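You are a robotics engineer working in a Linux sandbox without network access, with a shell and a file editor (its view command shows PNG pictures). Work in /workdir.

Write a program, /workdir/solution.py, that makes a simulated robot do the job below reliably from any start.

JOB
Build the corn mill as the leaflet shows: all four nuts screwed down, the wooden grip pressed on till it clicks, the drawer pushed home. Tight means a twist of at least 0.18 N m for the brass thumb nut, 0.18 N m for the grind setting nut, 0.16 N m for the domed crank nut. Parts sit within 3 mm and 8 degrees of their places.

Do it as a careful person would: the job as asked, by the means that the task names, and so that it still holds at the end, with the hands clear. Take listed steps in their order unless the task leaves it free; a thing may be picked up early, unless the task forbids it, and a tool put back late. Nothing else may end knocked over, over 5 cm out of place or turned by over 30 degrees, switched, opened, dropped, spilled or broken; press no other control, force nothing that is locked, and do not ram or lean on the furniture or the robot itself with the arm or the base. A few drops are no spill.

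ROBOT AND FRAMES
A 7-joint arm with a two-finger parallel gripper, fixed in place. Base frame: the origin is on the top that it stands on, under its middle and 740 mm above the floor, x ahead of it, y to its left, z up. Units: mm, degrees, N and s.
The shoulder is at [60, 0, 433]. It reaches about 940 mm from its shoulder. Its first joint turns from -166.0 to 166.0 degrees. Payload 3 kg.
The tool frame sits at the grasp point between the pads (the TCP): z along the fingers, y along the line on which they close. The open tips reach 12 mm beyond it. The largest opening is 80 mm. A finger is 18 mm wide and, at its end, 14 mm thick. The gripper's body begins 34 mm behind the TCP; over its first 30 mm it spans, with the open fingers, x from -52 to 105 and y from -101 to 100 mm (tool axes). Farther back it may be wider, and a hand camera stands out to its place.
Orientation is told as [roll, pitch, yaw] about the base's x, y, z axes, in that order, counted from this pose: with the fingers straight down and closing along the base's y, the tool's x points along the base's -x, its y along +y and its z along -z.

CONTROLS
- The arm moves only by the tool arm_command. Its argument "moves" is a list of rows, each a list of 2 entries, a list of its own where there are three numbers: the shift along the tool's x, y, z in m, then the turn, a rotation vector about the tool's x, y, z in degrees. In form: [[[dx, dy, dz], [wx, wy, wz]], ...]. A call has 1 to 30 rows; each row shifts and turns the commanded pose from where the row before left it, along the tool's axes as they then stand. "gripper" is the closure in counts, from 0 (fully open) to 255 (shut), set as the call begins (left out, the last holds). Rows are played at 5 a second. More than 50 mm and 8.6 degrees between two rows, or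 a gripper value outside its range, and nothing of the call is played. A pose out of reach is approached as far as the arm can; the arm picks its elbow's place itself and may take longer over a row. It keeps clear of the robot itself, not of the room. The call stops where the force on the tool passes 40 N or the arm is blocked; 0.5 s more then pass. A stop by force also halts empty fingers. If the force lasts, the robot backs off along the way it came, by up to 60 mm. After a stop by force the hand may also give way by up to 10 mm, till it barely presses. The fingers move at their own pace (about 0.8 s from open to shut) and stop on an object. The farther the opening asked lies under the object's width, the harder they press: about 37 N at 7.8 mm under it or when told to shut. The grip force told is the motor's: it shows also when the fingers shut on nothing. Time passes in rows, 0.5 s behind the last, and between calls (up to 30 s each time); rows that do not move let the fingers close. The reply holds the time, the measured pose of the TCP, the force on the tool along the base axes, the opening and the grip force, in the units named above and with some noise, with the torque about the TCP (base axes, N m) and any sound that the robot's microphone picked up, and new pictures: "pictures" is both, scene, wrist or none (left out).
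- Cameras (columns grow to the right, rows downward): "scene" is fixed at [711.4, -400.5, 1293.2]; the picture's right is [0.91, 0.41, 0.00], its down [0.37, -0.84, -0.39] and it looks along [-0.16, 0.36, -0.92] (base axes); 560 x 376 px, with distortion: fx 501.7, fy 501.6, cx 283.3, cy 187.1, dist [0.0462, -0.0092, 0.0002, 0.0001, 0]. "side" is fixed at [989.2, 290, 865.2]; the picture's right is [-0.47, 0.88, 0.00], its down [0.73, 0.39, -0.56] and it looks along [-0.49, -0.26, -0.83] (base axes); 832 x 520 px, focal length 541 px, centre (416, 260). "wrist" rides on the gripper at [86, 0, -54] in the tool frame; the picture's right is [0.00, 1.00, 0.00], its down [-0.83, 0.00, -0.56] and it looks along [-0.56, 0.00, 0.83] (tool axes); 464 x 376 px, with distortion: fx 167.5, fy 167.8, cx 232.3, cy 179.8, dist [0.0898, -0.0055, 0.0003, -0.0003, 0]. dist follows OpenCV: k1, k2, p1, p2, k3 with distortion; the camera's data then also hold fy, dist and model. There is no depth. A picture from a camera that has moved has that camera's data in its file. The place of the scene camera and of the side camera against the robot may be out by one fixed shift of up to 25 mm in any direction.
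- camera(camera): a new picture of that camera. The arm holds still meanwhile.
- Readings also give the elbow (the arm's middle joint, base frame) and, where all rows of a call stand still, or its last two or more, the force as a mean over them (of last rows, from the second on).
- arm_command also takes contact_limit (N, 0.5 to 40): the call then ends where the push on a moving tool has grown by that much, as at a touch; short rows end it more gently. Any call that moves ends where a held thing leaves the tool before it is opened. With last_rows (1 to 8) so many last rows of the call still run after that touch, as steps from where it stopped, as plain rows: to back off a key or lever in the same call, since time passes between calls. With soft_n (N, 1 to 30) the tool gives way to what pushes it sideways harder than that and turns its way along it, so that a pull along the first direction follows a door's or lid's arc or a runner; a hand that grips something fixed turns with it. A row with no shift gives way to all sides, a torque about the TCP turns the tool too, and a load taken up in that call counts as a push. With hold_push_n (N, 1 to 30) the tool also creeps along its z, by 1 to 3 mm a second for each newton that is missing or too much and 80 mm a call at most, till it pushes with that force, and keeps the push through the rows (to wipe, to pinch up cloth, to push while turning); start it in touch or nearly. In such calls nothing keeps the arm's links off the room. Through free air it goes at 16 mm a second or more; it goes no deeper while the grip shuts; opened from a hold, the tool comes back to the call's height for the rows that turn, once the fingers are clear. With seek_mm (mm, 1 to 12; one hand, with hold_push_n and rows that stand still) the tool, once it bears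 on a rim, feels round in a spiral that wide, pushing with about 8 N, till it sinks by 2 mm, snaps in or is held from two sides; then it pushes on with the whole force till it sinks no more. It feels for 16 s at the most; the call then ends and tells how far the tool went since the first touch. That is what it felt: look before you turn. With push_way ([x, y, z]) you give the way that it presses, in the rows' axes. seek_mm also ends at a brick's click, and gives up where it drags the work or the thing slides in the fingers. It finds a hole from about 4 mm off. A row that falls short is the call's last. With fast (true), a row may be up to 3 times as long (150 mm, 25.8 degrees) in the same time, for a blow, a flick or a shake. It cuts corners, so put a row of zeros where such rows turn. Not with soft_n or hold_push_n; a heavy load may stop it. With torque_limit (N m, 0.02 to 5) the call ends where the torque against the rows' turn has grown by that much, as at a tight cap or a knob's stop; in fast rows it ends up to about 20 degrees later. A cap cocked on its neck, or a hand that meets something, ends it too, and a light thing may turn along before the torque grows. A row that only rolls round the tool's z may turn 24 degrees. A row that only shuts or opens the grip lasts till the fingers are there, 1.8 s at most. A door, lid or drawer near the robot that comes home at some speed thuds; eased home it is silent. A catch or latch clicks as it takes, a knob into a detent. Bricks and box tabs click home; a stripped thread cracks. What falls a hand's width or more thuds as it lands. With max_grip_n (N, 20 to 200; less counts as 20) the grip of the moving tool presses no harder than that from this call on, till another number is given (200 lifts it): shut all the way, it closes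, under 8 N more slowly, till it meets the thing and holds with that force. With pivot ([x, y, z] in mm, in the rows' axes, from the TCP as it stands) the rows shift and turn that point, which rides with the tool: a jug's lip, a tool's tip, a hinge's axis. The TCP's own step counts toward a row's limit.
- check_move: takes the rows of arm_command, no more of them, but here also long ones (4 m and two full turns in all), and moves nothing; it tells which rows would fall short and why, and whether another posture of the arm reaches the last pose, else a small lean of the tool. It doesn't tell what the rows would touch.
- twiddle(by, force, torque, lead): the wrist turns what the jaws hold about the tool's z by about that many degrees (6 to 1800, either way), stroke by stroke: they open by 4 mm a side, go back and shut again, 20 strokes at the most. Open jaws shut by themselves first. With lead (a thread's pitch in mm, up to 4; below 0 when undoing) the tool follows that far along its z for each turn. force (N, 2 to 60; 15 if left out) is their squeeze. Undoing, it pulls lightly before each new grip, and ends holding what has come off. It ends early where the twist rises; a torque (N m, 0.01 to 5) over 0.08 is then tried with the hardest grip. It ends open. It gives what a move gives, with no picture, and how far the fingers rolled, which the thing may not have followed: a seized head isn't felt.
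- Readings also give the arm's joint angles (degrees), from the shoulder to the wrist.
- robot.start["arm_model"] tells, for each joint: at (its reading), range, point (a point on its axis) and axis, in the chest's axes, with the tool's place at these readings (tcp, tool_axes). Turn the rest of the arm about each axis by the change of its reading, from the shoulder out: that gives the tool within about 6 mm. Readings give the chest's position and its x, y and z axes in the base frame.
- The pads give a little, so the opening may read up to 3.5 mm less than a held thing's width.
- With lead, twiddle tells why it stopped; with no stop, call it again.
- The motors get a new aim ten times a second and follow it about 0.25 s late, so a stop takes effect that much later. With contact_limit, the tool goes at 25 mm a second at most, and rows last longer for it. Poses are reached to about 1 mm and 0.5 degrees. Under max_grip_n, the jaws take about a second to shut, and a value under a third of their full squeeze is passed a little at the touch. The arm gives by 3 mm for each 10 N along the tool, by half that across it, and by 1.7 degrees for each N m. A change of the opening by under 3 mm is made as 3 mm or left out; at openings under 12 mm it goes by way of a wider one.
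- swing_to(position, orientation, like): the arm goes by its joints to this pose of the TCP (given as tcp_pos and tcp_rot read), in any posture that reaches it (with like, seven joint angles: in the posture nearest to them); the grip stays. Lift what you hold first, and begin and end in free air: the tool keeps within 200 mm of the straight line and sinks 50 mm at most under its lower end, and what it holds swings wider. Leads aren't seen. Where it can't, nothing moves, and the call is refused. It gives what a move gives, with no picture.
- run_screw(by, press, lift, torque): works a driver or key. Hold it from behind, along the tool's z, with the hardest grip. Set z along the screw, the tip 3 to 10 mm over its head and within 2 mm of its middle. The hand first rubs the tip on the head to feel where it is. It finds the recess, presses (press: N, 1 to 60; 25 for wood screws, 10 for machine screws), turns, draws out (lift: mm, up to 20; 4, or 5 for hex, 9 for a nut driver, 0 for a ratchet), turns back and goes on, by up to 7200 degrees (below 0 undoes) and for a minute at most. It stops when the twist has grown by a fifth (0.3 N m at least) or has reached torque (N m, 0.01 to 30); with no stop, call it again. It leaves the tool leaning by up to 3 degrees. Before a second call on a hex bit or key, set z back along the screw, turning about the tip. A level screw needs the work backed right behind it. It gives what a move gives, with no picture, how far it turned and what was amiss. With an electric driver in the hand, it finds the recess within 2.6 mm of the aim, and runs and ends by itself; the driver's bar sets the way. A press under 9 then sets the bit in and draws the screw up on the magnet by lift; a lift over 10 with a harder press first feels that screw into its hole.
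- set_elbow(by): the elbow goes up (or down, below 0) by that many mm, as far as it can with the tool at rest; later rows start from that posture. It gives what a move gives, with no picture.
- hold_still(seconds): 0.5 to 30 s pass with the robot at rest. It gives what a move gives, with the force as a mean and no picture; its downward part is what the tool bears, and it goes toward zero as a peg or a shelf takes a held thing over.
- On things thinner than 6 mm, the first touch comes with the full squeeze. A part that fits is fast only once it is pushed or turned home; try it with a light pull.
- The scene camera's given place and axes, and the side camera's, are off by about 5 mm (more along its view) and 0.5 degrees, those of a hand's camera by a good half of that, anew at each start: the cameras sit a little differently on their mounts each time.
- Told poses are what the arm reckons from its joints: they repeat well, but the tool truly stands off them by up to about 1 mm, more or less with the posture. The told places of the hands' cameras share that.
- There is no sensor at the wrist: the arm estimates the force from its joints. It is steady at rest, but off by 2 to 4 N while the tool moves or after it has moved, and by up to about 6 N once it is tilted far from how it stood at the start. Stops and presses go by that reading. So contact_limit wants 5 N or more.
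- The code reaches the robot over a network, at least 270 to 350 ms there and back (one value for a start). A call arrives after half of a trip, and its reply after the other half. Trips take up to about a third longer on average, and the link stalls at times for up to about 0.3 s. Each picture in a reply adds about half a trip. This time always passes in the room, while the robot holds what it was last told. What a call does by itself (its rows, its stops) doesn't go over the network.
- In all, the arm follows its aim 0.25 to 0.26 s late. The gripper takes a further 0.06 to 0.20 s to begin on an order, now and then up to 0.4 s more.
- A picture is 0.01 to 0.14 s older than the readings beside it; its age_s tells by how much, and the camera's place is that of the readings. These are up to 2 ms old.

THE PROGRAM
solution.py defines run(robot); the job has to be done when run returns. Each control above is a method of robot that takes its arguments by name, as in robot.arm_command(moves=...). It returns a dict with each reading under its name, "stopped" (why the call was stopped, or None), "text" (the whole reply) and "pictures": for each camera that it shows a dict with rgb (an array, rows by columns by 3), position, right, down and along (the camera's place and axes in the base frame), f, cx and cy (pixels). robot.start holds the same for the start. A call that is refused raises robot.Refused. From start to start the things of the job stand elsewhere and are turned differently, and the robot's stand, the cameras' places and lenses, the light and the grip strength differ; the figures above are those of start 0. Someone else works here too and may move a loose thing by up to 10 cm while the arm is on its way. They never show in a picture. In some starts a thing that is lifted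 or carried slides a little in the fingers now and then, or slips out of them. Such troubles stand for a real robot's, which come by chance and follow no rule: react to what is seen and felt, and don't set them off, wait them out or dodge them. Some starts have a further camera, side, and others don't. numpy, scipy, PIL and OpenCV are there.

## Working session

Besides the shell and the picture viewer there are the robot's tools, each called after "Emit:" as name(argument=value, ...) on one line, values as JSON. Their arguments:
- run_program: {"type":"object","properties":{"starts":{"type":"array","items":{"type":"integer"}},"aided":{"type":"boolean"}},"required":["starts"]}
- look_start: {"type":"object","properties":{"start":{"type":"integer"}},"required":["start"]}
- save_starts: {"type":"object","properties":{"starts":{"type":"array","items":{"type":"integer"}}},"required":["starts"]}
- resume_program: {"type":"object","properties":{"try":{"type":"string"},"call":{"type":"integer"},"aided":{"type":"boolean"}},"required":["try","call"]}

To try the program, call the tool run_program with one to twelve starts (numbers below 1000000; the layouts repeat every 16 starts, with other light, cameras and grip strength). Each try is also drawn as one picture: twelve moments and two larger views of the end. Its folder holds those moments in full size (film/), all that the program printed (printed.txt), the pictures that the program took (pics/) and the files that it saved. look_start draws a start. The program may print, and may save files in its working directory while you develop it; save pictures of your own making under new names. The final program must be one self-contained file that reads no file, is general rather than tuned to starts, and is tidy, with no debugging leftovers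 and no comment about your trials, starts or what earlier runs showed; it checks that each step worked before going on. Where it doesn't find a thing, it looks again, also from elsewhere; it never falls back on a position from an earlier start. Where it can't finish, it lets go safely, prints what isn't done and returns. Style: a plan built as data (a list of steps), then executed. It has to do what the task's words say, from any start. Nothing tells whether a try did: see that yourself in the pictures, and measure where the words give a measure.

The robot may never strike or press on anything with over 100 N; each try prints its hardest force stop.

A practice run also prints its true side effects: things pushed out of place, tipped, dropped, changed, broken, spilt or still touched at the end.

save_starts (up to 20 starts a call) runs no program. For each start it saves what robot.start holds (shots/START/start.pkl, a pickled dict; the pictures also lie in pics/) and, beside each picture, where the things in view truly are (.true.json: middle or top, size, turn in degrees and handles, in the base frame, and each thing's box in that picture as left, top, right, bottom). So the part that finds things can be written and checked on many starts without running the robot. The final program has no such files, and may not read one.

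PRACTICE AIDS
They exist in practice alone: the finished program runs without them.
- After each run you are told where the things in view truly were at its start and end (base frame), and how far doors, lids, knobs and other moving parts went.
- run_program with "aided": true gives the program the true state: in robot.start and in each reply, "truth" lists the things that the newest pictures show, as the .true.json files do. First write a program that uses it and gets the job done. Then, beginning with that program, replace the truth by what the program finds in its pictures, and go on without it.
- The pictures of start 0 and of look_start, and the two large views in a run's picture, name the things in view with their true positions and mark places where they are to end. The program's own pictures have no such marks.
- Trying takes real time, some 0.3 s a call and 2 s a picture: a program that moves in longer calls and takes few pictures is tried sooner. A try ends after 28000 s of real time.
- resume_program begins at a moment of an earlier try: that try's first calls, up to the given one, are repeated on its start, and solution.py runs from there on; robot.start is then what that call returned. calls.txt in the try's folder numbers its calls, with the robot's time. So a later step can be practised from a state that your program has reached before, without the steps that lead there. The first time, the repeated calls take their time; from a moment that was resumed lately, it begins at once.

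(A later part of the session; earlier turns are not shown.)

```bash
cd /workdir && cat src/f_bench.py
```

```text
# ---------------------------------------------------------------- what is known of the table

KIT = (HOPPER, DRAWER, CRANK, CONE, RING, GRIND_NUT, GRIP, THUMB_NUT, THUMB_NUT, SPRING, DOMED_NUT)
SURE = 1.1  # the merit at which the search for a lost part ends


@dataclass(eq=False)
class Part:
    kind: Kind
    place: np.ndarray
    fitted: bool = False
    lost: bool = False  # whether its place is only a guess
    stray: bool = False  # whether it has left the place where it was laid out
    views: list = field(default_factory=list)  # the close views of it as it lies now

    @property
    def middle(self):
        return pose(*apply(self.place, self.kind.middle))

    def lose(self, how):
        """Marks it as to be looked for anew; returns the trouble to raise."""
        self.lost = self.stray = True
        return Trouble(f"the {self.kind.name} {how}")


def overlap(a, b):
    """Whether the two parts would take up the same room."""
    return any(one.kind.shape.way_out(one.place, apply(other.place, other.kind.probes), UP, 2.0) > 0
               for one, other in ((a, b), (b, a)))


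def share_out(kinds, found):
    """Gives each of the kinds a spot of its own from the (merit, part) pairs, with the most merit in all."""
    spots, table = [], {}
    for merit, part in best_first(found):
        spot = next((spot for spot in spots if overlap(spot, part)), part)
        if spot is part:
            spots.append(part)
        table.setdefault((part.kind, spot), (merit, part))
    merits = np.reshape([table.get((kind, spot), [0])[0] for kind in kinds for spot in spots], (len(kinds), len(spots)))
    pairs = [(kinds[row], spots[column]) for row, column in zip(*linear_sum_assignment(merits, maximize=True))]
    return [table[pair] for pair in pairs if pair in table]


def spots_between(parts):
    """Bare places on the kit's boards: half way between two parts, and clear of the pegs and rests under them."""
    pairs = [(a.middle, b.middle) for a, b in combinations(parts, 2) if 70 < gap(a.middle, b.middle) < 190]
    spots = [pose(*(a[:2, 3] + b[:2, 3]) / 2, BOARD) for a, b in pairs]
    return [spot for spot in spots
            if all(gap(spot, part.middle) > (32 if part.kind.laid_out == BOARD else 80) for part in parts)]


class Bench:
    """The mill, the leaflet and the parts, as the cameras have shown them."""

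    def __init__(self, arm):
        self.arm, self.mount = arm, np.eye(4)
        self.mill, self.parts, self.boards, self.first_views, self.spots = None, [], [], [], []
        self.doubts_mill = self.trusts_mill = False
        self.misses = []  # the grasps that have failed

    def others(self, *but):
        return [(part.kind.shape, part.place) for part in self.parts if part not in but and not part.lost]

    def look(self):
        picture = self.arm.robot.camera(camera="wrist")["pictures"]["wrist"]
        return View(picture, self.arm.tool, self.arm.opening).correct(self.mount)

    def look_from(self, tool):
        self.arm.go_round_to(tool)
        return self.look()

    def find_mill(self):
        """Picks the mill out of the fixed cameras' pictures, and makes sure of it from above."""
        pictures = self.arm.robot.start["pictures"]
        guesses = [guess for name in ("scene", "side") if name in pictures
                   for guess in Search([View(pictures[name])], (350, -150), 750, 5.0).find(BODY, count=6)]
        for _, guess in best_first(guesses)[:6]:
            self.arm.travel(above(hand([*guess[:2, 3], 320], bearing(guess[:2, 3]))), gripper=0)
            found = Search([self.look()], guess[:2, 3], 250, 3.0).find(BODY, count=4)
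            note("mill", [round(merit, 2) for merit, _ in found])
            if found and found[0][0] > 0.13:
                return found[0][1]
        raise Trouble("the mill's body is not to be seen")

    def survey(self):
        """Finds the mill, tunes the hand camera on it from four sides, and finds the rest."""
        guess = self.find_mill()
        outward = heading(guess) + 180 * (abs(wrap(heading(guess) - bearing(guess[:2, 3]))) > 90)
        views = [self.look_from(hand([*guess[:2, 3], 225], outward + turn)) for turn in (-90, 0, 85, 165)]
        fits = [fit(views, BODY.shape, guess @ pose(yaw=turn), (5, 5, 0, 0, 0, 3),
                    (8, 8, 6, 6, 4, 4, 3, 2, 2, 1.5, 1.5), mount=np.eye(4)) for turn in (0, 180)]
        place, support, self.mount = max(fits, key=lambda result: result[1])
        note("calibration", show(place), [round(result[1], 2) for result in fits], untwist(self.mount).round(2))
        views = [view.correct(self.mount) for view in views]
        note("each", [round(agreement([view], BODY.shape, place, ()), 2) for view in views])
        if support < 0.3 or min(agreement([view], BODY.shape, place, ()) for view in views) < 0.35:
            raise Trouble("the mill's body does not look as it should")
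        self.mill = Part(BODY, place, fitted=True)
        self.parts = [self.mill]
        self.find_leaflet(views)
        views += self.side_views(150, 0)
        self.take_stock(views)
        laid_out = [part for part in self.parts if part.kind in KIT and not part.lost]
        self.boards, self.spots = list(self.find_boards(views, laid_out)), spots_between(laid_out)
        self.first_views = [view.mask([(part.kind.shape, part.place) for part in laid_out]) for view in views]

    def side_views(self, x, turn):
        """Pictures of the table from that far out on both sides of the mill."""
        sides = sorted(apply(self.mill.place, [[(x, -10, 230), (x, -110, 230)], [(-x, -110, 230), (-x, -10, 230)]]),
                       key=lambda points: np.linalg.norm(points[0, :2]))
        return [self.look_from(hand(point, bearing(point) + spin + turn))
                for points, spin in zip(sides, (180, 0)) for point in points]

    def find_leaflet(self, views):
        for merit, place in Search(views, self.mill.place[:2, 3], 480, 5.0, self.others()).find(LEAFLET, count=8):
            if (inverse(place) @ self.mill.place)[1, 3] > 0:
                place = place @ pose(yaw=180)
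            note("leaflet", round(merit, 2), show(inverse(self.mill.place) @ place))
            if merit > 0.17:
                self.parts.append(Part(LEAFLET, place))
                return

    def find_boards(self, views, parts):
        """The boards that the parts are laid out on, which face the same way as the mill."""
        search = Search(views, self.mill.place[:2, 3], 600, 5.0, self.others())
        for kind in BOARDS:
            for _, guess in search.guesses(kind, np.eye(4), 30):
                place, support, _ = fit(views, kind.shape, guess, kind.slack(6), others=search.others)
                beside = [part for part in parts if gap(place, part.middle) > 150]
                if support > 0.3 and len(beside) < len(parts) - 1:
                    note("board", round(support, 2), show(place))
                    yield Part(kind, place @ pose(yaw=180 * (place[:3, 1] @ self.mill.place[:3, 1] < 0)))
                    parts = beside
                    break

    def take_stock(self, views):
        """Finds the parts of the kit in the views; those that do not show clearly count as lost."""
        missing = list(KIT)
        for least in (0.3, 0.24, 0.0):
            search = Search(views, self.mill.place[:2, 3], 500, 2.0, self.others())
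            found = [(merit, Part(kind, place, lost=not least)) for kind in dict.fromkeys(missing)
                     for merit, place in search.find(kind, count=4 if kind.period else 12)]
            found = [pair for pair in found if not any(overlap(pair[1], other) for other in self.parts)]
            for merit, part in share_out(missing, found):
                if merit > least:
                    note("found", part.kind.name, round(merit, 2), versus(part))
                    missing.remove(part.kind)
                    self.parts.append(part)
        self.parts += [Part(kind, self.mill.place, lost=True) for kind in missing]

    def cloud(self, near, *but, reach=300):
        """Points on the things round a place."""
        things = self.others(*but) + [(board.kind.shape, board.place) for board in self.boards]
        points = np.vstack([apply(place, shape.cloud) for shape, place in things])
        return points[np.linalg.norm(points[:, :2] - near[:2, 3], axis=1) < reach]

    def close_views(self, part):
        """Pictures of a part from three sides, from as low as the hand can turn over it however it lies."""
        arm, polar = self.arm, to_polar(hand(part.middle[:3, 3] + max(part.kind.size / 2 + 30, 55) * UP, 0))
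        polar[0] = np.clip(polar[0], 290, 730)
        tools = [from_polar(np.r_[polar[:3], spin, 0, 0]) for spin in np.linspace(-60, 160, 17)]
        points = self.cloud(part.middle)
        rise = max(rise_over(hand_bodies(tool, 80), points) for tool in tools)
        return [self.look_from(raised(tool, rise)) for tool in tools[::8 if to_polar(arm.aim)[3] < 50 else -8]]

    def make_out(self, part):
        """Works out from a part's close views how it lies near its place; returns (merit, place)."""
        kind, others = part.kind, self.others(part)
        search = Search(part.views, part.middle[:2, 3], 45 + kind.size, max(kind.size / 45, 1.5), others)
        guesses = [part.place, *(place for _, place in search.find_stray(kind, 3))]
        ground = self.cloud(part.place, part, *(other for other in self.parts if other.kind is LEAFLET))
        merit, place = Swarm(part.views, kind, others, ground).best_fit(guesses)
        note("make out", kind.name, round(merit, 2), "col", round(colour_match(part.views, kind, place), 2), show(place), versus(Part(kind, place)))
        return merit, place

    def examine(self, part):
        """Looks closely at where a part is thought to be; returns (merit, place, views) for what shows there."""
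        for _ in range(2):
            looked_at, part.views = part.middle, self.close_views(part)
            merit, part.place = self.make_out(part)
            if merit < 1 or gap(looked_at, part.middle) < 45:
                break
        return merit - 0.04 * sum(gap(part.middle, miss) < 20 for miss in self.misses), part.place, part.views

    def likely_places(self, kind, sweep):
        """Where a lost part may lie: by what has changed since the survey, or by pictures from other places."""
        views = (self.side_views(*sweep) if sweep else
                 [self.look_from(view.tool).compare(view) for view in self.first_views])
        found = Search(views, self.mill.place[:2, 3], 500, 2.0, self.others()).find_stray(kind, 8)
        found = best_first(((merit + 0.15) * (0.2 + newness(views, kind, place)), place) for merit, place in found)
        note("rummage", [(round(float(m), 2), apply(p, kind.middle).round().tolist()) for m, p in found[:6]])
        return [place for _, place in found]

    def rummage(self, part):
        """Looks for a lost part where it was last, and then all over the table; returns its place and views."""
        tried, finds = [], [self.examine(part)]
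        for sweep, least in ((None, 1.04), ((120, -40), 1.0), ((170, 20), 0.85)):
            allowed = len(tried) + 4
            for place in self.likely_places(part.kind, sweep) if finds[0][0] < SURE else ():
                part.place = place
                if finds[0][0] < SURE and len(tried) < allowed and all(gap(part.middle, other) > 30 for other in tried):
                    tried.append(part.middle)
                    finds = best_first([*finds, self.examine(part)])
            if finds[0][0] > least:
                return finds[0][1:]
        raise Trouble(f"the {part.kind.name} is not to be seen")

    def loose(self, kind):
        """A part of that kind that is not fitted yet: one that has gone astray, or the one nearest to the mill."""
        part = min((part for part in self.parts if part.kind is kind and not part.fitted),
                   key=lambda part: (not part.stray, part.lost, gap(part.place, self.mill.place)))
        part.lost |= kind is CRANK and not part.stray  # its two ends look alike from afar
        if part.lost:
            part.place, part.views = self.rummage(part)
            part.lost, part.stray = False, True
        return part

    def sight(self, part):
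        """Measures a loose part once more as the hand comes near it; tells whether it is still there."""
        kind, others = part.kind, self.others(part)
        view = self.look()
        part.views.append(view)
        slack = kind.slack(4) if lean(part.place) < 0.01 else kind.slack(2, 2, 4)
        _, place = hunt(part.views, kind.shape, [part.place], slack, others)
        support, _ = hunt([view], kind.shape, [place], kind.slack(1, turn=1), others, 0)
        is_there = agreement([view], kind.shape, place, others) + support / 2 > (0.38 if part.stray else 0.6)
        note("sight", kind.name, round(support, 2), change(part.place, place), versus(Part(kind, place)), round(agreement([view], kind.shape, place, others), 2))
        if is_there:
            part.place = place
        return is_there

    def move_mill(self, place):
        """Notes a new place for the mill and all that is on it."""
        shift = place @ inverse(self.mill.place)
        for part in self.parts:
            if part.fitted:
                part.place = shift @ part.place

    def sight_mill(self, view, turn=1.0):
        """Measures the mill once more, a small change counting by half; notes whether it seems moved."""
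        others, was = self.others(self.mill), self.mill.place
        place, support, _ = fit([view], BODY.shape, was, BODY.slack(2, turn=turn), others=others)
        note("sight mill", round(support, 2), round(agreement([view], BODY.shape, place, others), 2), change(was, place), versus(Part(BODY, place)))
        self.doubts_mill = not self.trusts_mill and (support + agreement([view], BODY.shape, place, others) < 0.5
                                                     or shows_better_aside(view, BODY.shape, place, others))
        if support >= 0.3:
            step = untwist(inverse(was) @ place)
            self.move_mill(was @ twist(step * (0.5 if np.linalg.norm(step * (1, 1, 0, 0, 0, 2)) < 4.5 else 1)))

    def follow_mill(self):
        """Looks from four sides for where the mill has been moved to."""
        was, fits = self.mill.place, []
        views = [self.look_from(hand([*was[:2, 3], 300], bearing(was[:2, 3]) + spin)) for spin in (-70, 10, 90, 165)]
        for _, guess in [(0, was), *Search(views, was[:2, 3], 250, 3.0).guesses(BODY, np.eye(4), 6)]:
            self.move_mill(pose(*guess[:2, 3], 0, heading(was) + wrap(heading(guess) - heading(was), 180)))
            fits.append(hunt(views, BODY.shape, [self.mill.place], BODY.slack(4, turn=2), self.others(self.mill), 1))
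        support, place = best_first(fits)[0]
        note("mill anew", [round(support, 2) for support, _ in fits], change(was, place), versus(Part(BODY, place)))
        self.doubts_mill, self.trusts_mill = support < 0.3, support >= 0.3 and gap(was, place) < 4
        self.move_mill(was if self.doubts_mill else place)
        if self.doubts_mill:
            raise Trouble("the mill is not to be seen")

    def look_over(self, spot):
        """Looks down at a spot of the mill with the hand empty, and measures the mill anew."""
        for _ in range(2):
            if self.doubts_mill:
                self.follow_mill()
            point = (self.mill.place @ spot)[:2, 3]
            view = self.look_from(hand([*point, 245], bearing(point) + to_polar(self.arm.aim)[3]) @ pose(x=70))
            self.sight_mill(view)
            if not self.doubts_mill:
                break
        return view
```

```bash
cd /workdir && cat src/e_arm.py src/g_hold.py
```

```text
# ---------------------------------------------------------------- the arm

SHOULDER = np.array([60.0, 0.0])
CROSSING_HEIGHT = 260.0
CLEAR_HEIGHT = 220.0  # from where on the empty hand passes over the mill


class Trouble(Exception):
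    """Something did not go as it should."""


def hand(point, yaw, pitch=0.0, roll=0.0):
    """The tool's pose with the fingers down. At yaw 0 they close along y and the camera looks towards +x."""
    return pose(*point, yaw, pitch, roll) @ DOWN


def raised(matrix, height):
    return pose(z=height) @ matrix


def backed(tool, way):
    return tool @ pose(z=-way)


def tilt(tool):
    return lean(tool @ DOWN)


def bearing(point):
    return np.degrees(np.arctan2(point[1] - SHOULDER[1], point[0] - SHOULDER[0]))


def to_polar(tool):
    """Distance and bearing from the shoulder, height, the wrist's turn, and the tilt as a rotation vector."""
    azimuth = bearing(tool[:3, 3])
    turn = Rotation.from_matrix((pose(yaw=-azimuth) @ tool @ DOWN)[:3, :3])
    _, _, z, w = turn.as_quat()
    spin = wrap(np.degrees(2 * np.arctan2(z, w)) - 60) + 60
    leaning = (turn * Rotation.from_euler("z", -spin, degrees=True)).as_rotvec(degrees=True)
    return np.array([np.linalg.norm(tool[:2, 3] - SHOULDER), azimuth, tool[2, 3], spin, *leaning[:2]])


def from_polar(polar):
    distance, azimuth, height, spin, tilt_x, tilt_y = polar
    return pose(*SHOULDER, 0, azimuth) @ twist([distance, 0, height, tilt_x, tilt_y, 0]) @ pose(yaw=spin) @ DOWN


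def strain(tool):
    """How awkward a pose is for the arm: by its tilt, and by how far the wrist is out, turned and folded."""
    radius, _, height, spin, _, lean_in = to_polar(tool)
    distance, spin = abs(np.linalg.norm(backed(tool, 210)[:2, 3] - SHOULDER) - 480), abs(spin - 45)
    fold = 0.19 * (300 - radius) - 1.85 * lean_in - 0.2 * height + 13
    return tilt(tool) + 0.02 * distance + max(distance - 280, 0) + 0.03 * spin + max(spin - 140, 0) + 3 * max(fold, 0)


def line_path(start, end, step=30.0, turn=7.0):
    """Poses along the straight line, one for each row."""
    rotation = untwist(inverse(start) @ end)[3:]
    shift = end[:3, 3] - start[:3, 3]
    count = int(np.ceil(max(np.linalg.norm(shift) / step, np.linalg.norm(rotation) / turn, 1e-6)))
    return [pose(*shift * share) @ start @ twist(np.r_[0, 0, 0, rotation * share])
            for share in np.arange(1, count + 1) / count]


def arc_path(start, end, step=42.0, turn=7.5):
    """Poses on a way round the robot's foot, with the wrist turning the way that its joint allows."""
    a, b = to_polar(start), to_polar(end)
    change = b - a
    length = np.linalg.norm([change[0], np.radians(change[1]) * max(a[0], b[0]), change[2]])
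    angle = np.linalg.norm([change[1] + change[3], *change[4:]]) + 0.3 * abs(change[1])
    count = int(np.ceil(max(length / step, angle / turn, 1e-6)))
    return [from_polar(a + change * share) for share in np.arange(1, count + 1) / count]


def above(tool):
    """The pose over the given one from which the hand can cross the table."""
    polar = to_polar(tool)
    polar[0], polar[2] = np.clip(polar[0], 330, 700), max(polar[2], CROSSING_HEIGHT)
    return from_polar(polar)


def route(start, end):
    return line_path(start, above(start)) + arc_path(above(start), above(end)) + line_path(above(end), end)


def rows_of(start, path):
    """The rows for a path, and the pose that they end at. The robot takes shifts in whole tenths of a mm."""
    rows = []
    for end in path:
        step = untwist(inverse(start) @ end)
        shift, turn = step[:3].round(1), step[3:].round(2)
        rows.append([(shift / 1000).tolist(), turn.tolist()])
        start = start @ twist(np.r_[shift, turn])
    return rows, start


def nearest_on(path, tool):
    fine = [between for a, b in zip(path, path[1:]) for between in line_path(a, b, 0.1)]
    return min(fine, key=lambda between: np.linalg.norm(between[:3, 3] - tool[:3, 3]))


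def closure(opening):
    return int(round(255 * (1 - opening / 80)))


class Arm:
    """Keeps track of the commanded pose (aim) and the measured one (tool)."""

    def __init__(self, robot):
        self.robot, self.snapped = robot, False
        self.read(robot.start)
        self.aim = self.tool

    def read(self, reply):
        self.reply = reply
        roll, pitch, yaw = reply["tcp_rot"]
        self.tool = hand(reply["tcp_pos"], yaw, pitch, roll)
        self.opening = reply["gripper_width"]
        self.snapped |= "snap" in str(reply.get("heard"))

    def call(self, control, **arguments):
        """Runs a control that moves the arm in its own way."""
        self.read(getattr(self.robot, control)(**arguments))
        self.aim = self.tool
        return self.reply

    def follow(self, path, **options):
        """Plays the poses as rows; tells whether the arm got through them."""
        for first in range(0, len(path), 30):
            piece = path[first:first + 30]
            start, (rows, self.aim) = self.aim, rows_of(self.aim, piece)
            self.read(self.robot.arm_command(moves=rows, **options))
            if self.reply["stopped"] or "out of reach" in self.reply["text"]:
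                on_line = "on the row's line" in self.reply["text"]
                self.aim = nearest_on([start, *piece], self.tool) if on_line else self.tool
                return False
        if "hold_push_n" in options or "soft_n" in options:
            self.aim = self.tool
        return True

    def line(self, end, step=30.0, turn=7.0, rest=0, **options):
        return self.follow(line_path(self.aim, end, step, turn) + [end] * rest, **options)

    def move(self, path, tolerance=10.0, **options):
        """Follows a path through free air and comes to rest at its end."""
        if not self.follow(path + path[-1:], **options):
            if self.reply["stopped"] or np.linalg.norm(untwist(inverse(self.tool) @ path[-1])) > tolerance:
                raise Trouble(f"the arm did not get there ({self.reply['stopped'] or 'out of reach'})")
        note("landed", (self.tool[:3, 3] - path[-1][:3, 3]).round(1), change(path[-1], self.tool)[3:])
        self.aim = self.tool

    def go(self, end, **options):
        self.move(line_path(self.aim, end), **options)

    def travel(self, end, **options):
        self.move(route(self.aim, end), **options)

    def come_down(self, end, **options):
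        """Crosses to over a pose, and goes down to it slowly enough to stop at a touch."""
        self.travel(above(end), **options)
        self.move(line_path(self.aim, end, 6), contact_limit=15)

    def reaches(self, *paths):
        """Whether the arm could follow the paths, one after the other."""
        share = 30 // len(paths)
        rows, _ = rows_of(self.aim, [tool for path in paths for tool in path[::-len(path) // share][::-1]])
        try:
            return "every row is in reach" in self.robot.check_move(moves=rows)["text"]
        except self.robot.Refused:
            return False

    def come_up(self):
        """Brings the hand up clear of the work; with a joint at its end, the arm gets there bit by bit."""
        for _ in range(8):
            self.go(above(self.aim), tolerance=FAR)
            if self.tool[2, 3] > CLEAR_HEIGHT:
                break

    def unwind(self, anyway=False):
        """Gives the arm a plain posture again where its upper arm or its forearm has come to be twisted."""
        if anyway or (np.abs(self.reply["joint angles"])[[2, 4]] > (60, 90)).any():
            azimuth = bearing(self.aim[:3, 3])
            plain = from_polar([540, azimuth, 380, 45, 0, 0])
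            self.come_up()
            self.move(arc_path(self.aim, plain), tolerance=FAR)
            if self.tool[2, 3] < 170:
                raise Trouble("the arm cannot come up")
            self.call("set_elbow", by=120)
            self.call("swing_to", position=plain[:3, 3].tolist(), orientation=[0, 0, azimuth + 45],
                      like=[azimuth, 0, 0, 125, 0, 35, -45])

    def go_round_to(self, end):
        """Brings the empty hand over the work to a pose, or as near to it as the arm gets."""
        is_there = np.linalg.norm(self.aim[:3, 3] - end[:3, 3]) < 5
        if not is_there:
            if self.tool[2, 3] < CLEAR_HEIGHT:
                self.come_up()
            self.unwind(anyway=self.tool[2, 3] < CLEAR_HEIGHT)
        way = arc_path if is_there or (end[2, 3] > CLEAR_HEIGHT and tilt(self.aim) < 5) else route
        self.move(way(self.aim, end), tolerance=FAR, gripper=0)

    def jaws(self, opening):
        self.follow([self.aim], gripper=closure(opening))

    def rolling(self, angle, lead):
        """A path that waits for the jaws, then rolls about the tool's axis as a screw of that lead does."""
        shares = np.linspace(0, 1, int(np.ceil(abs(angle) / 23.5)) + 1)
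        return [self.aim @ pose(z=lead * angle * share / 360, yaw=angle * share) for share in shares]


# ---------------------------------------------------------------- ways to hold the parts

PITCHES = (0, 15, -15, 30, -30, 42, 52)
CARRY_HEIGHT = 66.0  # clears all that stands loose on the table
LEEWAY = 16.0
STAND_OFF = 70.0


@dataclass(frozen=True, eq=False)
class Hold:
    tool: np.ndarray  # the tool's pose in the part's frame
    width: float  # what the jaws read when they hold it
    cant: float = 0.0  # how far the hand leans across a wall, which the part follows as the jaws shut
    margin: float = 3.0  # how much room the hand leaves round itself
    give: float = 3.0  # how far the jaws' reading may be off the width

    @property
    def opening(self):
        return round(self.width + 7 + 2 * self.margin)

    def grasp(self, place):
        return place @ self.tool @ pose(roll=self.cant)


def holds_across(width, height, x=0.0, yaws=range(0, 360, 30)):
    """Holds that take a part between the jaws, with the finger tips just above its foot at the lowest."""
    def lowest(pitch):
        return 1.5 + 12.5 * np.cos(np.radians(pitch)) + 9.5 * np.sin(np.radians(abs(pitch)))
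    return [Hold(hand((x, 0, max(height, lowest(pitch))), yaw, pitch), width) for yaw in yaws for pitch in PITCHES]


HOLDS = {
    DRAWER: [Hold(hand((side * 41.2, 20, 39), 90), 4.5, cant)
             for side in (-1, 1) for cant in (0, -8, 8, -14, 14, -20, 20, -28, 28)],
    SPRING: holds_across(17, 0),
    RING: holds_across(52, 24, yaws=range(30, 360, 60)),
    CONE: holds_across(17, 52),
    HOPPER: [Hold(pose(yaw=turn) @ hand((44.6, 0, 43), yaw, pitch), 3.0)
             for turn in range(0, 360, 30) for yaw in (90, 270) for pitch in (0, -25, 25)],
    THUMB_NUT: holds_across(24.5, 16),
    GRIND_NUT: holds_across(40, 0),
    CRANK: holds_across(13.5, 0, 24, (0, 180)),
    DOMED_NUT: holds_across(23, 0),
    GRIP: holds_across(27.5, 28),
}
WAIST_HEIGHTS = {SPRING: 8, CONE: 42, THUMB_NUT: 11, GRIND_NUT: 9.5, DOMED_NUT: 10, GRIP: 25}
CORES = {kind: [(0, 0, height)] for kind, height in WAIST_HEIGHTS.items()} | {
    RING: [(0, 0, 12)], CONE: [(0, 0, 25), (0, 0, 45)], CRANK: [(x, 0, 5.4) for x in range(0, 105, 26)]}
SLANTS = np.array([hand((0, 0, 0), 0, pitch, roll) for pitch in range(-48, 61, 3) for roll in (0, -14, 14, -28, 28)])


def waists(part):
    """Frames in a part along whose y axis the jaws can shut on it, with its widths there."""
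    if part.kind is RING:
        return [(pose(z=12, yaw=yaw), 52 if yaw % 60 else 59) for yaw in range(0, 360, 30)]
    if part.kind is CRANK:
        return [(pose(x, 0, 5.4, roll=roll), 8 if roll % 180 else 13.5)
                for x in (50, 30, 75) for roll in range(0, 360, 90)]
    level = np.degrees(np.arctan2(part.place[2, 1], part.place[2, 0]))
    return [(pose(z=WAIST_HEIGHTS[part.kind], yaw=level + yaw), HOLDS[part.kind][0].width)
            for yaw in range(0, 360, 15) if part.kind in WAIST_HEIGHTS]


def most_upright(kind, hold):
    """How the hand sets a part down as upright as the floor lets it, as (cost, the tool's pose over the floor)."""
    ups, held = SLANTS[:, 2, :3], inverse(hold.tool)
    palm, tips, foot = (-(points @ ups.T).min(axis=0) for points in
                        (PALM.corners, fingers(hold.opening).corners, apply(held, kind.shape.corners)))
    heights = np.max([palm + 3.1, tips + 1, foot], axis=0)
    cosines = np.abs(ups @ held[:3, 2]) if kind.two_faced else ups @ held[:3, 2]
    leans, tilts = np.degrees(np.arccos(np.clip([cosines, -ups[:, 2]], -1, 1)))
    costs = 6 * np.maximum(leans, 5) + tilts + (heights - foot) ** 2
    return costs.min(), raised(SLANTS[costs.argmin()], heights[costs.argmin()])


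def off_floor(tool, width, part):
    """The tool's pose, raised as far as the open fingers need to clear what the part lies on."""
    tips = apply(tool, fingers(round(width + 13)).corners)[:, 2].min()
    return raised(tool, max(part.kind.foot(part.place) + 2 - tips, 0))


def tip_holds(part):
    """(cost, hold, pose over the floor) triples that take a part with the finger tips and stand it up."""
    for (frame, width), pitch in product(waists(part), range(0, 360, 4)):
        tool = backed(part.place @ frame @ pose(pitch=pitch), 5)
        if tilt(tool) < 58 and abs(tool[2, 1]) < 0.45:
            hold = Hold(inverse(part.place) @ off_floor(tool, width, part), width)
            cost, slant = most_upright(part.kind, hold)
            yield cost + strain(tool), hold, slant


def rough_holds(part):
    """Triples like those of tip_holds that only get a part out of a tight corner, as it lies and from any side."""
    points = apply(part.place, part.kind.shape.cloud)
    for centre, yaw, aside in product(apply(part.place, CORES[part.kind]), range(0, 360, 10), (0, -6, 6)):
        frame = pose(*centre, yaw) @ pose(x=aside)
        local = apply(inverse(frame), points)
        span = local[np.abs(local[:, 0]) < 12, 1]
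        width, middle = np.ptp(span), (span.min() + span.max()) / 2
        for pitch in range(-24, 57, 8) if width < HOLDS[part.kind][0].width + 14 else ():
            tool = off_floor(backed(frame @ hand((0, middle, 0), 0, pitch), 7), width, part)
            hold = Hold(inverse(part.place) @ tool, width, margin=0.5, give=width - 5)
            slant = pose(*-centre[:2], -part.kind.foot(part.place)) @ tool
            yield 4 * abs(aside) + 2 * width + strain(tool), hold, slant


def way_out(tool, opening, points, direction, margin=3.0):
    """How far the hand must go in that direction to be clear of the points."""
    return max(PALM.way_out(tool, points, direction, margin),
               fingers(opening).way_out(tool, points, direction, margin / 3))


def can_enter(tool, opening, points, margin=3.0):
    """Whether the hand can come down to its stand-off, and go in from there."""
    return (apply(tool, PALM.corners)[:, 2].min() > BOARD + margin
            and way_out(tool, opening, points, -tool[:3, 2], margin) == 0
            and way_out(backed(tool, STAND_OFF), opening, points, UP) == 0)


def hand_bodies(tool, opening):
    return [(PALM, tool), (fingers(opening), tool)]


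def rise_over(bodies, points):
    """How far the bodies must rise to clear the points with leeway."""
    return max(shape.way_out(place, points, UP, LEEWAY) for shape, place in bodies)


def carry_path(start, end, opening, kind, held, points):
    """The way that takes a held part from one pose to just over another, no higher than it need be."""
    path, heights = [start, *arc_path(start, end, 10, 2.5)], []
    for tool in path:
        tool = raised(tool, CARRY_HEIGHT - kind.foot(tool @ held))
        heights.append(tool[2, 3] + rise_over([*hand_bodies(tool, opening), (kind.shape, tool @ held)], points))
    heights[0] = max(heights[0], start[2, 3])
    heights = np.minimum(np.maximum.accumulate(heights), np.maximum.accumulate(heights[::-1])[::-1])
    apart = np.abs(np.subtract.outer(*2 * [np.arange(len(path))]))
    heights = (heights - 20 * np.maximum(apart - 1, 0)).max(axis=1)
    path = [raised(tool, height - tool[2, 3]) for tool, height in zip(path, heights)]
    return line_path(start, path[0], 40) + thinned(path)


def thinned(path):
    """The poses of a fine path that make rows of a steady, gentle pace."""
    kept = path[:1]
    for tool, following in zip(path, path[1:]):
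        step = untwist(inverse(kept[-1]) @ following)
        if np.linalg.norm(step[:3]) > 23 or np.linalg.norm(step[3:]) > 8:
            kept.append(tool)
    return kept[1:] + path[-1:]
```

```bash
cd /workdir && cat src/i_steps.py; cat dev/p.sh dev/k.sh
```

```text
# ---------------------------------------------------------------- the steps

FRONT = np.array([0.0, -1.0, 0.0])
THREAD_TURNS = 6.1
PROOF_TORQUE = 0.22


def survey(job, step):
    job.bench.survey()


def leave_on_seat(job, step, target):
    """Lets the held part go, and counts it as loose again unless it then sits on its seat."""
    least, part = 0.33 if job.is_holding() else 0.42, job.let_go()
    seat = raised(target, step.seat[2, 3] - target[2, 3]) @ pose(pitch=step.sag)
    part.fitted = job.sits(part, seat, least=least) or job.arm.snapped
    if not part.fitted:
        raise part.lose("does not sit on its seat")


def put_on(job, step):
    """Slides a part down over its pin, feeling for the way where it bears."""
    arm, target = job.arm, job.fetch(step)
    job.carry(target)
    job.align(target)
    for _ in range(4):
        if job.lower(target[2, 3]):
            break
        arm.follow([arm.aim] * 3, hold_push_n=7, seek_mm=3, push_way=(-arm.aim[2, :3]).tolist())
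    if job.is_holding() and job.held_place()[2, 3] > target[2, 3] + (16 if step.fall else 6):
        raise Trouble(f"the {step.kind.name} does not go down")
    leave_on_seat(job, step, target)


def is_over_both_studs(job):
    job.sight_held()
    holes = apply(job.held_place(), [(-STUD_X, 0, 0), (STUD_X, 0, 0)])
    note("holes", holes.round(1))
    return holes[:, 2].max() < STUD_TOP - 2.5


def put_on_studs(job, step):
    """Lowers the hopper over both studs; where it bears on one, it is lifted and tried again a little aside."""
    target = job.fetch(step)
    job.carry(target)
    job.align(target)
    job.lower(step.seat[2, 3] + 27)
    for x, y, yaw in ((0, 0, 0), (0, 0, 0), (0, 1, 0), (0, -1, 0), (1, 0, 0), (-1, 0, 0), (0, 0, 0.7), (0, 0, -0.7)):
        job.align(pose(x, y, 0, yaw) @ target, hides_mill=True)
        if job.lower(target[2, 3]) and (not job.is_holding() or is_over_both_studs(job)):
            return leave_on_seat(job, step, target)
        job.arm.line(raised(job.arm.aim, max(step.seat[2, 3] + 27 - job.held_place()[2, 3], 4)), 3, contact_limit=15)
    raise Trouble("the hopper does not go over its studs")


def slide_in(job, step):
    """Sets the drawer's back end down on the mill's foot, and slides it in till the foot carries it."""
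    arm = job.arm

    def tool_for(y, z, dip=0.0):
        return job.tool_for(pose(0, y, z, roll=-dip))

    job.fetch(step)
    job.carry(pose(0, -225))
    job.align(pose(0, -215), hides_mill=True)
    for _ in range(3):
        if job.is_holding():
            arm.go(tool_for(-192, 22))
            job.sight_held()
            arm.line(tool_for(-190, 14.5, 1.7), 3, contact_limit=10)
        if job.is_holding():
            entered = tool_for(-160, 14.5, 1.5)
            arm.follow(line_path(arm.aim, entered, 2) + line_path(entered, tool_for(-115, 13), 3), contact_limit=10)
        note("slid", show(job.held_place()))
        if job.held_place()[1, 3] > -135:
            job.let_go().fitted = True
            return
        if job.is_holding():
            arm.line(tool_for(-200, 16), 3, contact_limit=12)
    raise Trouble("the drawer did not go in")


def push_home(job, step):
    """Pushes on the drawer's front, with a finger on each side of its knob."""
    arm = job.arm

    def tool_at(y, z=54):
        return job.on_mill(hand((0, y, z), 90, -10))

    arm.come_down(tool_at(-170, 110), gripper=closure(40))
    arm.line(tool_at(-170), 5, contact_limit=10)
    for limit in (9, 9, 13):
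        arm.line(tool_at(-78), 3, contact_limit=limit)
        note("pushed", job.from_mill(arm.tool)[:3, 3].round(1))
        if job.from_mill(arm.tool)[1, 3] > -86:
            break
        arm.go(tool_at(job.from_mill(arm.tool)[1, 3] - 4))
    arm.move(line_path(arm.aim, tool_at(-150)) + line_path(tool_at(-150), tool_at(-150, 110)))
    if not job.sits(job.fitted_at(step), step.seat, FRONT):
        raise Trouble("the drawer is not home")


def widest_swing(points, place, opening):
    """How far the hand can turn a nut in one stroke without meeting anything, and the yaw to begin at."""
    best, swing = (0, 0), -5
    for spin in range(-100, 201, 5):
        yaw = bearing(place[:3, 3]) + spin
        swing = swing + 5 if can_enter(hand(place[:3, 3], yaw), opening + 5, points) else -5
        if best[0] < swing <= 235:
            best = swing, yaw
    return min(best[0], 180), best[1]


def stroke(arm, start, swing, opening, step):
    """Turns the nut between the jaws and goes back; returns the angle, and whether the nut seemed to resist."""
    resisted = not arm.follow(arm.rolling(swing, step.lead), gripper=255, torque_limit=0.25, max_grip_n=step.squeeze)
    angle = wrap(heading(inverse(start) @ arm.tool) - 90) + 90
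    back = arm.rolling(-angle, step.lead)
    arm.follow(back + line_path(back[-1], start), gripper=closure(opening), max_grip_n=200)
    return angle, resisted


def tighten(arm, start, opening, step):
    """Tells whether the nut stands the proof torque; if so, it is turned on till the jaws slip over its flats."""
    arm.go(start @ pose(yaw=5))
    tight = "rose to the torque" in arm.call("twiddle", by=28, force=60, torque=PROOF_TORQUE)["text"]
    arm.go(start, gripper=closure(opening))
    if tight:
        path = line_path(arm.aim, arm.aim @ pose(yaw=40), turn=4)
        arm.follow([arm.aim, *path], gripper=255, max_grip_n=step.squeeze)
        arm.follow([arm.aim], gripper=closure(opening), max_grip_n=200)
    return tight


def screw_down(job, step):
    """Runs a nut down its thread stroke by stroke, and tightens it."""
    arm, part, width = job.arm, job.fitted_at(step), HOLDS[step.kind][0].width
    opening, middle = round(width + 9), raised(step.seat, 15.5)
    swing, yaw = widest_swing(job.bench.cloud(part.place, part), job.on_mill(middle), opening)
    note("swing", round(yaw - heading(job.bench.mill.place)) % 360, swing)
    if swing < 25:
        raise Trouble(f"the hand has no room to turn the {part.kind.name}")
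    start = hand(job.on_mill(middle)[:3, 3], yaw)
    arm.come_down(backed(start, 30), gripper=closure(opening))
    if not arm.line(start, 4, contact_limit=8):
        raise Trouble(f"the fingers met something on the way to the {part.kind.name}")
    arm.follow([arm.aim], gripper=255, max_grip_n=step.squeeze)
    if abs(arm.opening - width) > 4:
        arm.follow([arm.aim], gripper=closure(opening), max_grip_n=200)
        raise Trouble(f"the {part.kind.name} is not between the jaws")
    turns, balks, tight = 0.0, 0, False
    while not tight and turns < THREAD_TURNS + 1.5:
        angle, resisted = stroke(arm, start, swing, opening, step)
        turns, balks = turns + max(angle, 20) / 360, (balks + 1) * resisted
        tight = (balks > 2 or turns + balks / 2 > THREAD_TURNS + 0.3) and tighten(arm, start, opening, step)
    note("run down after", round(turns, 1))
    arm.go(backed(arm.aim, 50))
    if not (job.sits(part, step.seat, least=0.25) and tight):
        raise Trouble(f"the {part.kind.name} is not {'down' if tight else 'tight'}")


def over_crank(job, point, opening, *but):
    """The easiest upright pose of the hand at a point of the mill, with its jaws across the crank."""
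    points = job.bench.cloud(job.on_mill(pose(*point)), *but)
    tools = [job.on_mill(hand(point, yaw, pitch)) for yaw in (270, 90) for pitch in (0, 15, -15, 30)]
    return min(tools, key=lambda tool: strain(tool) + 200 * (not can_enter(tool, opening, points)))


def pinch(job, part, point):
    """Shuts the jaws across the crank's far end, which brings the crank to the middle of its play."""
    arm, tool = job.arm, job.from_mill(over_crank(job, point, 50, part))
    arm.come_down(backed(job.on_mill(tool), 45), gripper=closure(50))
    job.bench.sight_mill(job.bench.look())
    if not job.bench.doubts_mill and arm.line(job.on_mill(tool), 4, contact_limit=8):
        arm.follow([arm.aim] * 4, gripper=255)
        arm.jaws(50)
    arm.go(backed(arm.aim, 45))


def straighten(job, step):
    part = job.fitted_at(step)
    pinch(job, part, apply(step.seat, (CRANK_LENGTH, 0, 14)))
    if not job.sits(part, step.seat):
        raise Trouble("the crank does not point to the back")


def press_on(job, step):
    """Presses on the grip's top with the shut fingers, harder each time, till it clicks."""
    arm, part = job.arm, job.fitted_at(step)
    top = over_crank(job, apply(step.seat, (0, 0, 38.5 + 12)), 0, part)
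    arm.travel(raised(top, 25), gripper=255)
    for limit in (18, 28, 35):
        if not arm.snapped:
            arm.line(raised(top, -16), 1, contact_limit=limit)
            note("pressed", arm.reply["wrist_force"], change(top, arm.tool))
            arm.go(raised(top, 15))
    if not arm.snapped:
        raise Trouble("the grip has not clicked")
    if not job.sits(part, step.seat):
        pinch(job, part, apply(step.seat, (0, 0, 26)))
        raise Trouble("the grip is not at its place")


@dataclass(frozen=True, eq=False)
class Step:
    name: str
    action: Callable
    kind: Kind = None
    seat: np.ndarray = None  # where the part is to be after the step, in the mill's frame
    fall: float = 0.0  # how far it may slide down by itself where the hand cannot follow
    fall_at_need: float = 0.0  # how much farther, once no better hold is to be had
    fall_cost: float = 0.1
    sag: float = 0.0  # how far it tips by its own weight once it is let go
    lead: float = 1.0
    squeeze: float = 30.0  # the grip with which the jaws slip on a nut before its thread comes to harm


PLAN = [
    Step("find the mill and its parts", survey),
    Step("slide the drawer in", slide_in, DRAWER, pose(0, -115, 12)),
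    Step("push the drawer home", push_home, DRAWER, pose(0, -65.3, 12)),
    Step("put the spring on the spindle", put_on, SPRING, pose(z=80), fall=75),
    Step("put the ring burr in its socket", put_on, RING, pose(z=80), fall=20, fall_at_need=40, fall_cost=2.0),
    Step("put the cone burr on the spindle", put_on, CONE, pose(z=96), fall=20),
    Step("put the hopper on its studs", put_on_studs, HOPPER, pose(z=104), fall=17),
    Step("set the first thumb nut on its stud", put_on, THUMB_NUT, pose(STUD_X, 0, 115)),
    Step("screw the first thumb nut down", screw_down, THUMB_NUT, pose(STUD_X, 0, 109)),
    Step("set the second thumb nut on its stud", put_on, THUMB_NUT, pose(-STUD_X, 0, 115)),
    Step("screw the second thumb nut down", screw_down, THUMB_NUT, pose(-STUD_X, 0, 109)),
    Step("set the grind nut on the spindle", put_on, GRIND_NUT, pose(z=158)),
    Step("screw the grind nut down", screw_down, GRIND_NUT, pose(z=149.3), lead=1.5, squeeze=22),
    Step("put the crank on the square", put_on, CRANK, pose(z=168, yaw=90), sag=8),
    Step("set the domed nut on the spindle", put_on, DOMED_NUT, pose(z=184)),
    Step("screw the domed nut down", screw_down, DOMED_NUT, pose(z=178)),
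    Step("straighten the crank", straighten, CRANK, pose(z=168, yaw=90)),
    Step("set the grip on the crank's pin", put_on, GRIP, pose(0, CRANK_LENGTH, 180)),
    Step("press the grip on", press_on, GRIP, pose(0, CRANK_LENGTH, 177.5)),
]
ATTEMPTS = 9


def tries(job, name, action):
    """Runs an action; tells whether it went without trouble."""
    try:
        action()
        return True
    except (Trouble, ValueError, job.arm.robot.Refused) as trouble:
        print(f"{name}: {trouble}")
        return False


def carry_out(job, step):
    """Does a step, beginning it anew after trouble; tells whether it got done."""
    job.bench.trusts_mill = False
    for _ in range(ATTEMPTS):
        tries(job, "unwind the arm", job.arm.unwind)
        if tries(job, step.name, lambda: step.action(job, step)):
            return True
        if not any(tries(job, "free the hand", job.recover) for _ in range(3)):
            break
    return False


def run(robot):
    job = Job(robot)
    for number, step in enumerate(PLAN):
        begin(job, step)
        if not carry_out(job, step):
            print("Not done:", "; ".join(step.name for step in PLAN[number:]))
            break
    tries(job, "withdraw", job.withdraw)
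#!/bin/bash
for r in /workdir/runs/$1_*; do echo "${r##*start}: $(grep -E '^(PRINT|DROPPED|SHIFTED|Traceback)' $r/log.txt | sed -E 's/^PRINT [^:]*: (the )?//; s/\(stopped in row [0-9]+: /(/; s/; the commanded.*//; s/\.0//g' | cut -c1-${2:-62} | uniq -c | sed -E 's/^ *1 //; s/^ +//' | tr '\n' '|')"; done
#!/bin/bash
# k.sh run step [width] : key lines of one step
awk -v s="== $2 " '/^== /{p=index($0,s)==1} p' /workdir/runs/$1/log.txt | grep -E '^(make out|rummage|hold|sight|held|in hand|slid|lower|seat|PRINT|DROPPED|mill anew|     > stopped)|contact_limit|gripper=255|seek' | sed -E 's/np.float64//g; s/; the commanded pose.*//; s/the force on the tool changed by as much as was asked/contact/; s/\.0([],) ])/\1/g; s/ M-?[0-9.]+ / /; s/ j7 .*//; s/^PRINT [^:]*:/PRINT/; s/ t[0-9]+ / /' | cut -c1-${3:-150}
```

```bash
cd /workdir && bash dev/p.sh 028 70 2>&1 | head -150
```

```text
424: SHIFTED 4 [38,2.1,0] yaw -7.6 lean 0|mill is no longer where it was|DROPPED hopper 3 18 [790,-103,121]|hopper slipped out|grind nut slipped out|
425: DROPPED drawer 13 22 [656,89,100]|drawer slipped out|cone burr is no longer where it was|DROPPED crank 5 20 [481,7,101]|crank slipped out|3 crank lies where the hand cannot get at it|5 crank did not come between the jaws|put the crank on the square; set the domed nut on the spindle; screw t|
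426: DROPPED drawer 11 16 [493,-388,66]|drawer slipped out|grind nut is no longer where it was|SHIFTED 17 [45,-20.4,0] yaw 5.6 lean 0|mill is no longer where it was|
427: DROPPED hopper 8 17 [721,-138,188]|hopper slipped out|domed nut slipped out|SHIFTED 14 [10.6,-19.7,0] yaw -3.1 lean 0|mill is no longer where it was|9 wooden grip lies where the hand cannot get at it|set the grip on the crank's pin; press the grip on|
428: spring is no longer where it was|DROPPED grind nut 8 20 [155,-443,137]|grind nut slipped out|8 grind nut lies where the hand cannot get at it|set the grind nut on the spindle; screw the grind nut down; put the cr|
429: DROPPED thumb nut 7 15 [441,-95,115]|thumb nut slipped out|grind nut slipped out|SHIFTED 17 [61.2,-6.9,0] yaw -1.9 lean 0|mill is no longer where it was|
430: domed nut is no longer where it was|SHIFTED 18 [-62.2,-4.8,0] yaw 6.4 lean 0|grip has not clicked|
431: DROPPED thumb nut 24 27 [639,-198,162]|thumb nut does not sit on its seat|8 thumb nut lies where the hand cannot get at it|set the second thumb nut on its stud; screw the second thumb nut down;|
432: SHIFTED 8 [-37.8,4.5,0] yaw -3.5 lean 0|fingers met something on the way to the thumb nut|thumb nut slipped out|DROPPED grind nut 2 19 [338,-123,75]|grind nut slipped out|DROPPED crank 14 21 [487,-22,181]|crank slipped out|8 crank lies where the hand cannot get at it|put the crank on the square; set the domed nut on the spindle; screw t|
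433: DROPPED spring 4 17 [488,-25,95]|spring slipped out|spring lies where the hand cannot get at it|thumb nut is no longer where it was|SHIFTED 14 [24.1,20.6,0] yaw 0 lean 0|mill is no longer where it was|
434: DROPPED grind nut 4 19 [104,-368,87]|grind nut slipped out|SHIFTED 11 [45,-8.6,0] yaw 4.2 lean 0|mill is no longer where it was|DROPPED domed nut 5 18 [345,-558,135]|domed nut slipped out|8 domed nut lies where the hand cannot get at it|set the domed nut on the spindle; screw the domed nut down; straighten|
435: DROPPED ring burr 17 23 [262,-495,207]|ring burr slipped out|2 ring burr lies where the hand cannot get at it|DROPPED cone burr 10 14 [188,-458,207]|cone burr does not sit on its seat|8 cone burr lies where the hand cannot get at it|put the cone burr on the spindle; put the hopper on its studs; set the|
```

```bash
cd /workdir && grep -n "def way_out" -A22 src/a_core.py; grep -n "BOARD" src/c_shapes.py; grep -n "LEAFLET" -B6 -A3 src/c_shapes.py | head -60; cat src/b_hand.py; cat dev/t32.py; cat dev/off.py
```

```text
144:    def way_out(self, place, points, direction, margin):
145-        """How far the solids at that place, grown by the margin, must go in a direction to leave the points behind."""
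146-        across = unit(np.cross(direction, (1.0, 0.1, 0.0)))
147-        axes = np.array([across, np.cross(direction, across), direction])
148-        own, theirs = axes @ apply(place, self.corners).T, axes @ points.T
149-        near = (theirs > own.min(axis=1)[:, None] - 1.5 * margin).all(axis=0)
150-        near &= (theirs < own.max(axis=1)[:, None] + 1.5 * margin)[:2].all(axis=0)
151-        points, way = apply(inverse(place), points[near]), 0.0
152-        for planes in self.solids if near.any() else ():
153-            rate = 1e-9 - planes[:, :3] @ (direction @ place[:3, :3])
154-            bounds = (margin - planes[:, 3:] - planes[:, :3] @ points.T) / rate[:, None]
155-            enter, leave = bounds[rate < 0].max(axis=0), bounds[rate > 0].min(axis=0)
156-            way = leave[leave > enter].max(initial=way)
157-        return way
158-
159-    def block(self, corners, z0, z1):
160-        return self.solid([(*corner, z) for corner in corners for z in (z0, z1)])
161-
162-    def prism(self, corners, z0, z1):
163-        for corner in corners:
164-            self.line((*corner, z0), (*corner, z1))
165-        return self.loop(corners, z0).loop(corners, z1).block(corners, z0, z1)
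166-
5:BOARD, STUD_X, STUD_TOP, CRANK_LENGTH = 8.0, 83.1, 125.0, 104.5
6:FLOORS = (0.0, BOARD, 80.0, 91.5, 108.5)  # the table, the kit's boards, the mill's plate and socket, the hopper's wings
78:    shape = Shape(5.0).loop(edge, BOARD).block(edge, 0, BOARD - 3)
105:    laid_out: float = BOARD  # the height at which it stands in the kit
150:BOARDS = [Kind("board", shape, [(x, y, BOARD) for x in range(-100, 101, 40) for y in range(-125, 126, 50)],
142-    def slack(self, across, up=0.0, tip=0.0, turn=4.0):
143-        return np.array([across, across, up, tip, tip, turn if self.period else 0.0])
144-
145-
146-BODY = Kind("body", body_shape(), [(x, y, 80) for x in (-60, -45, 45, 60) for y in (-50, -25, 25, 50)],
147-            (-0.1, -0.02, -1.05), (0.07, 0.07, 0.45), 360, 0.0)
148:LEAFLET = Kind("leaflet", leaflet_shape(), [(x, y, 4 + 1.73 * y) for x in range(-200, 201, 25) for y in (5, 12)],
149-               (0, 0, -0.15), (0.07, 0.07, 0.35), 360, 0.0)
150-BOARDS = [Kind("board", shape, [(x, y, BOARD) for x in range(-100, 101, 40) for y in range(-125, 126, 50)],
151-               (0, 0, -0.15), (0.07, 0.07, 0.35), 180, 0.0)


# ---------------------------------------------------------------- the hand, in the tool's axes

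@cache
def fingers(opening):
    shape = Shape()
    for side in (-1, 1):
        def level(z, inner, outer, half):
            return [(x, side * (opening / 2 + y), z) for x in (-half, half) for y in (inner, outer)]
        shape.solid(level(12.5, -0.5, 14.5, 9.5) + level(-10, -0.5, 18, 9.5))
        shape.solid(level(-6, 2, 18, 9.5) + level(-40, 6, 28, 11))
    return shape


def palm_shape():
    """The gripper's body with the box on its one side, the camera on its other, and the wrist."""
    bar = [(17, 96, -33.5), (19, 101, -55), (24, 103, -80), (32, 103, -100), (32, 103, -130)]
    shape = Shape().solid([(sx * x, sy * y, z) for x, y, z in bar for sx in (-1, 1) for sy in (-1, 1)])
    shape.block(rectangle(-53, -20, -25, 25), -100, -41).block(rectangle(75, 107, -20, 20), -100, -48)
    return shape.block(rectangle(20, 90, -18, 18), -110, -70).block(regular(8, 62), -280, -110)


PALM = palm_shape()
PALM_COVER = Shape().block(rectangle(-32, 32, -104, 104), -90, -37)
exec(open('/workdir/dev/ev.py').read().split("if __name__")[0])
R={r[0]:r for r in pickle.load(open('/workdir/dev/ev.pkl','rb'))}; seen=set()
for f,r in R.items():
    if r[1]!='ok ' or not os.path.exists(f): continue
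    D,b,part,t=case(f); part.place=r[3]; part.lost=False; k=part.kind; key=(D['run'],k.name,tuple((part.middle[:3,3]/15).round()))
    if key in seen or gap(part.middle,b.mill.place)>190 and lean(part.place)<8: continue
    seen.add(key); job=Job.__new__(Job); job.bench=b; step=[s for s in _FULL if s.kind is k][0]
    st=states_of(D['run'])[min(i for i in states_of(D['run']) if i)][1]; b.spots=spots_between([Part(KINDS[n],p) for n,p,_ in st['parts'] if KINDS[n] in KIT])
    ready=lean(part.place)<(50 if k.period>=180 or gap(part.place,job.on_mill(step.seat))<12 else 8)
    n=[len(job.ways_to_seat(part,step)) if ready else 0]
    if not n[0] and k in CORES:
        n.append(len(job.ways_to_bare_spot(part,tip_holds(part))))
        if not n[1]: n.append(len(job.ways_to_bare_spot(part,rough_holds(part))))
    print(f[20:-4],job.from_mill(part.middle)[:3,3].round().astype(int),round(lean(part.place)),n,end='; ')
import sys,glob,time,json,pickle; sys.path.insert(0,'/workdir/dev')
import cv2,numpy as np
exec(''.join(open(f).read() for f in sorted(glob.glob('/workdir/src/*.py')))+open('/workdir/dev/dbg.py').read())
import builtins; print=builtins.print
from util import stack,overlay
def toolpose(rep): r,p,y=rep['tcp_rot']; return hand(rep['tcp_pos'],y,p,r)
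def views_of(run,want=None):
    L=pickle.load(open(f'/workdir/runs/{run}/log.pkl','rb')); out=[]; last=None
    for i,(t,r) in enumerate(L):
        if 'tcp_pos' in r: last=r
        if r.get('pictures') and 'wrist' in r['pictures'] and last and t!='start' and (want is None or want(i,t)): v=View(r['pictures']['wrist'],toolpose(last),last['gripper_width']); v.tag=t; v.i=i; v.truth=r.get('truth'); out.append(v)
    return out
def states_of(run): return pickle.load(open(f'/workdir/runs/{run}/states.pkl','rb'))
def true_things(s):
    T={}
    for f in glob.glob(f'/workdir/shots/{s}/pics/*.true.json'):
        for t in json.load(open(f))['things']: T[(t['name'],tuple(t['centre']))]=dict(t,n=0)
    return list(T.values())
KINDS={k.name:k for k in (*KIT,BODY,LEAFLET)}
STARTS=[0,1,2,3,5,7,9,10,11,12,14,15]
def flush():
    print('\n'.join(_LOG)); _LOG.clear()
```

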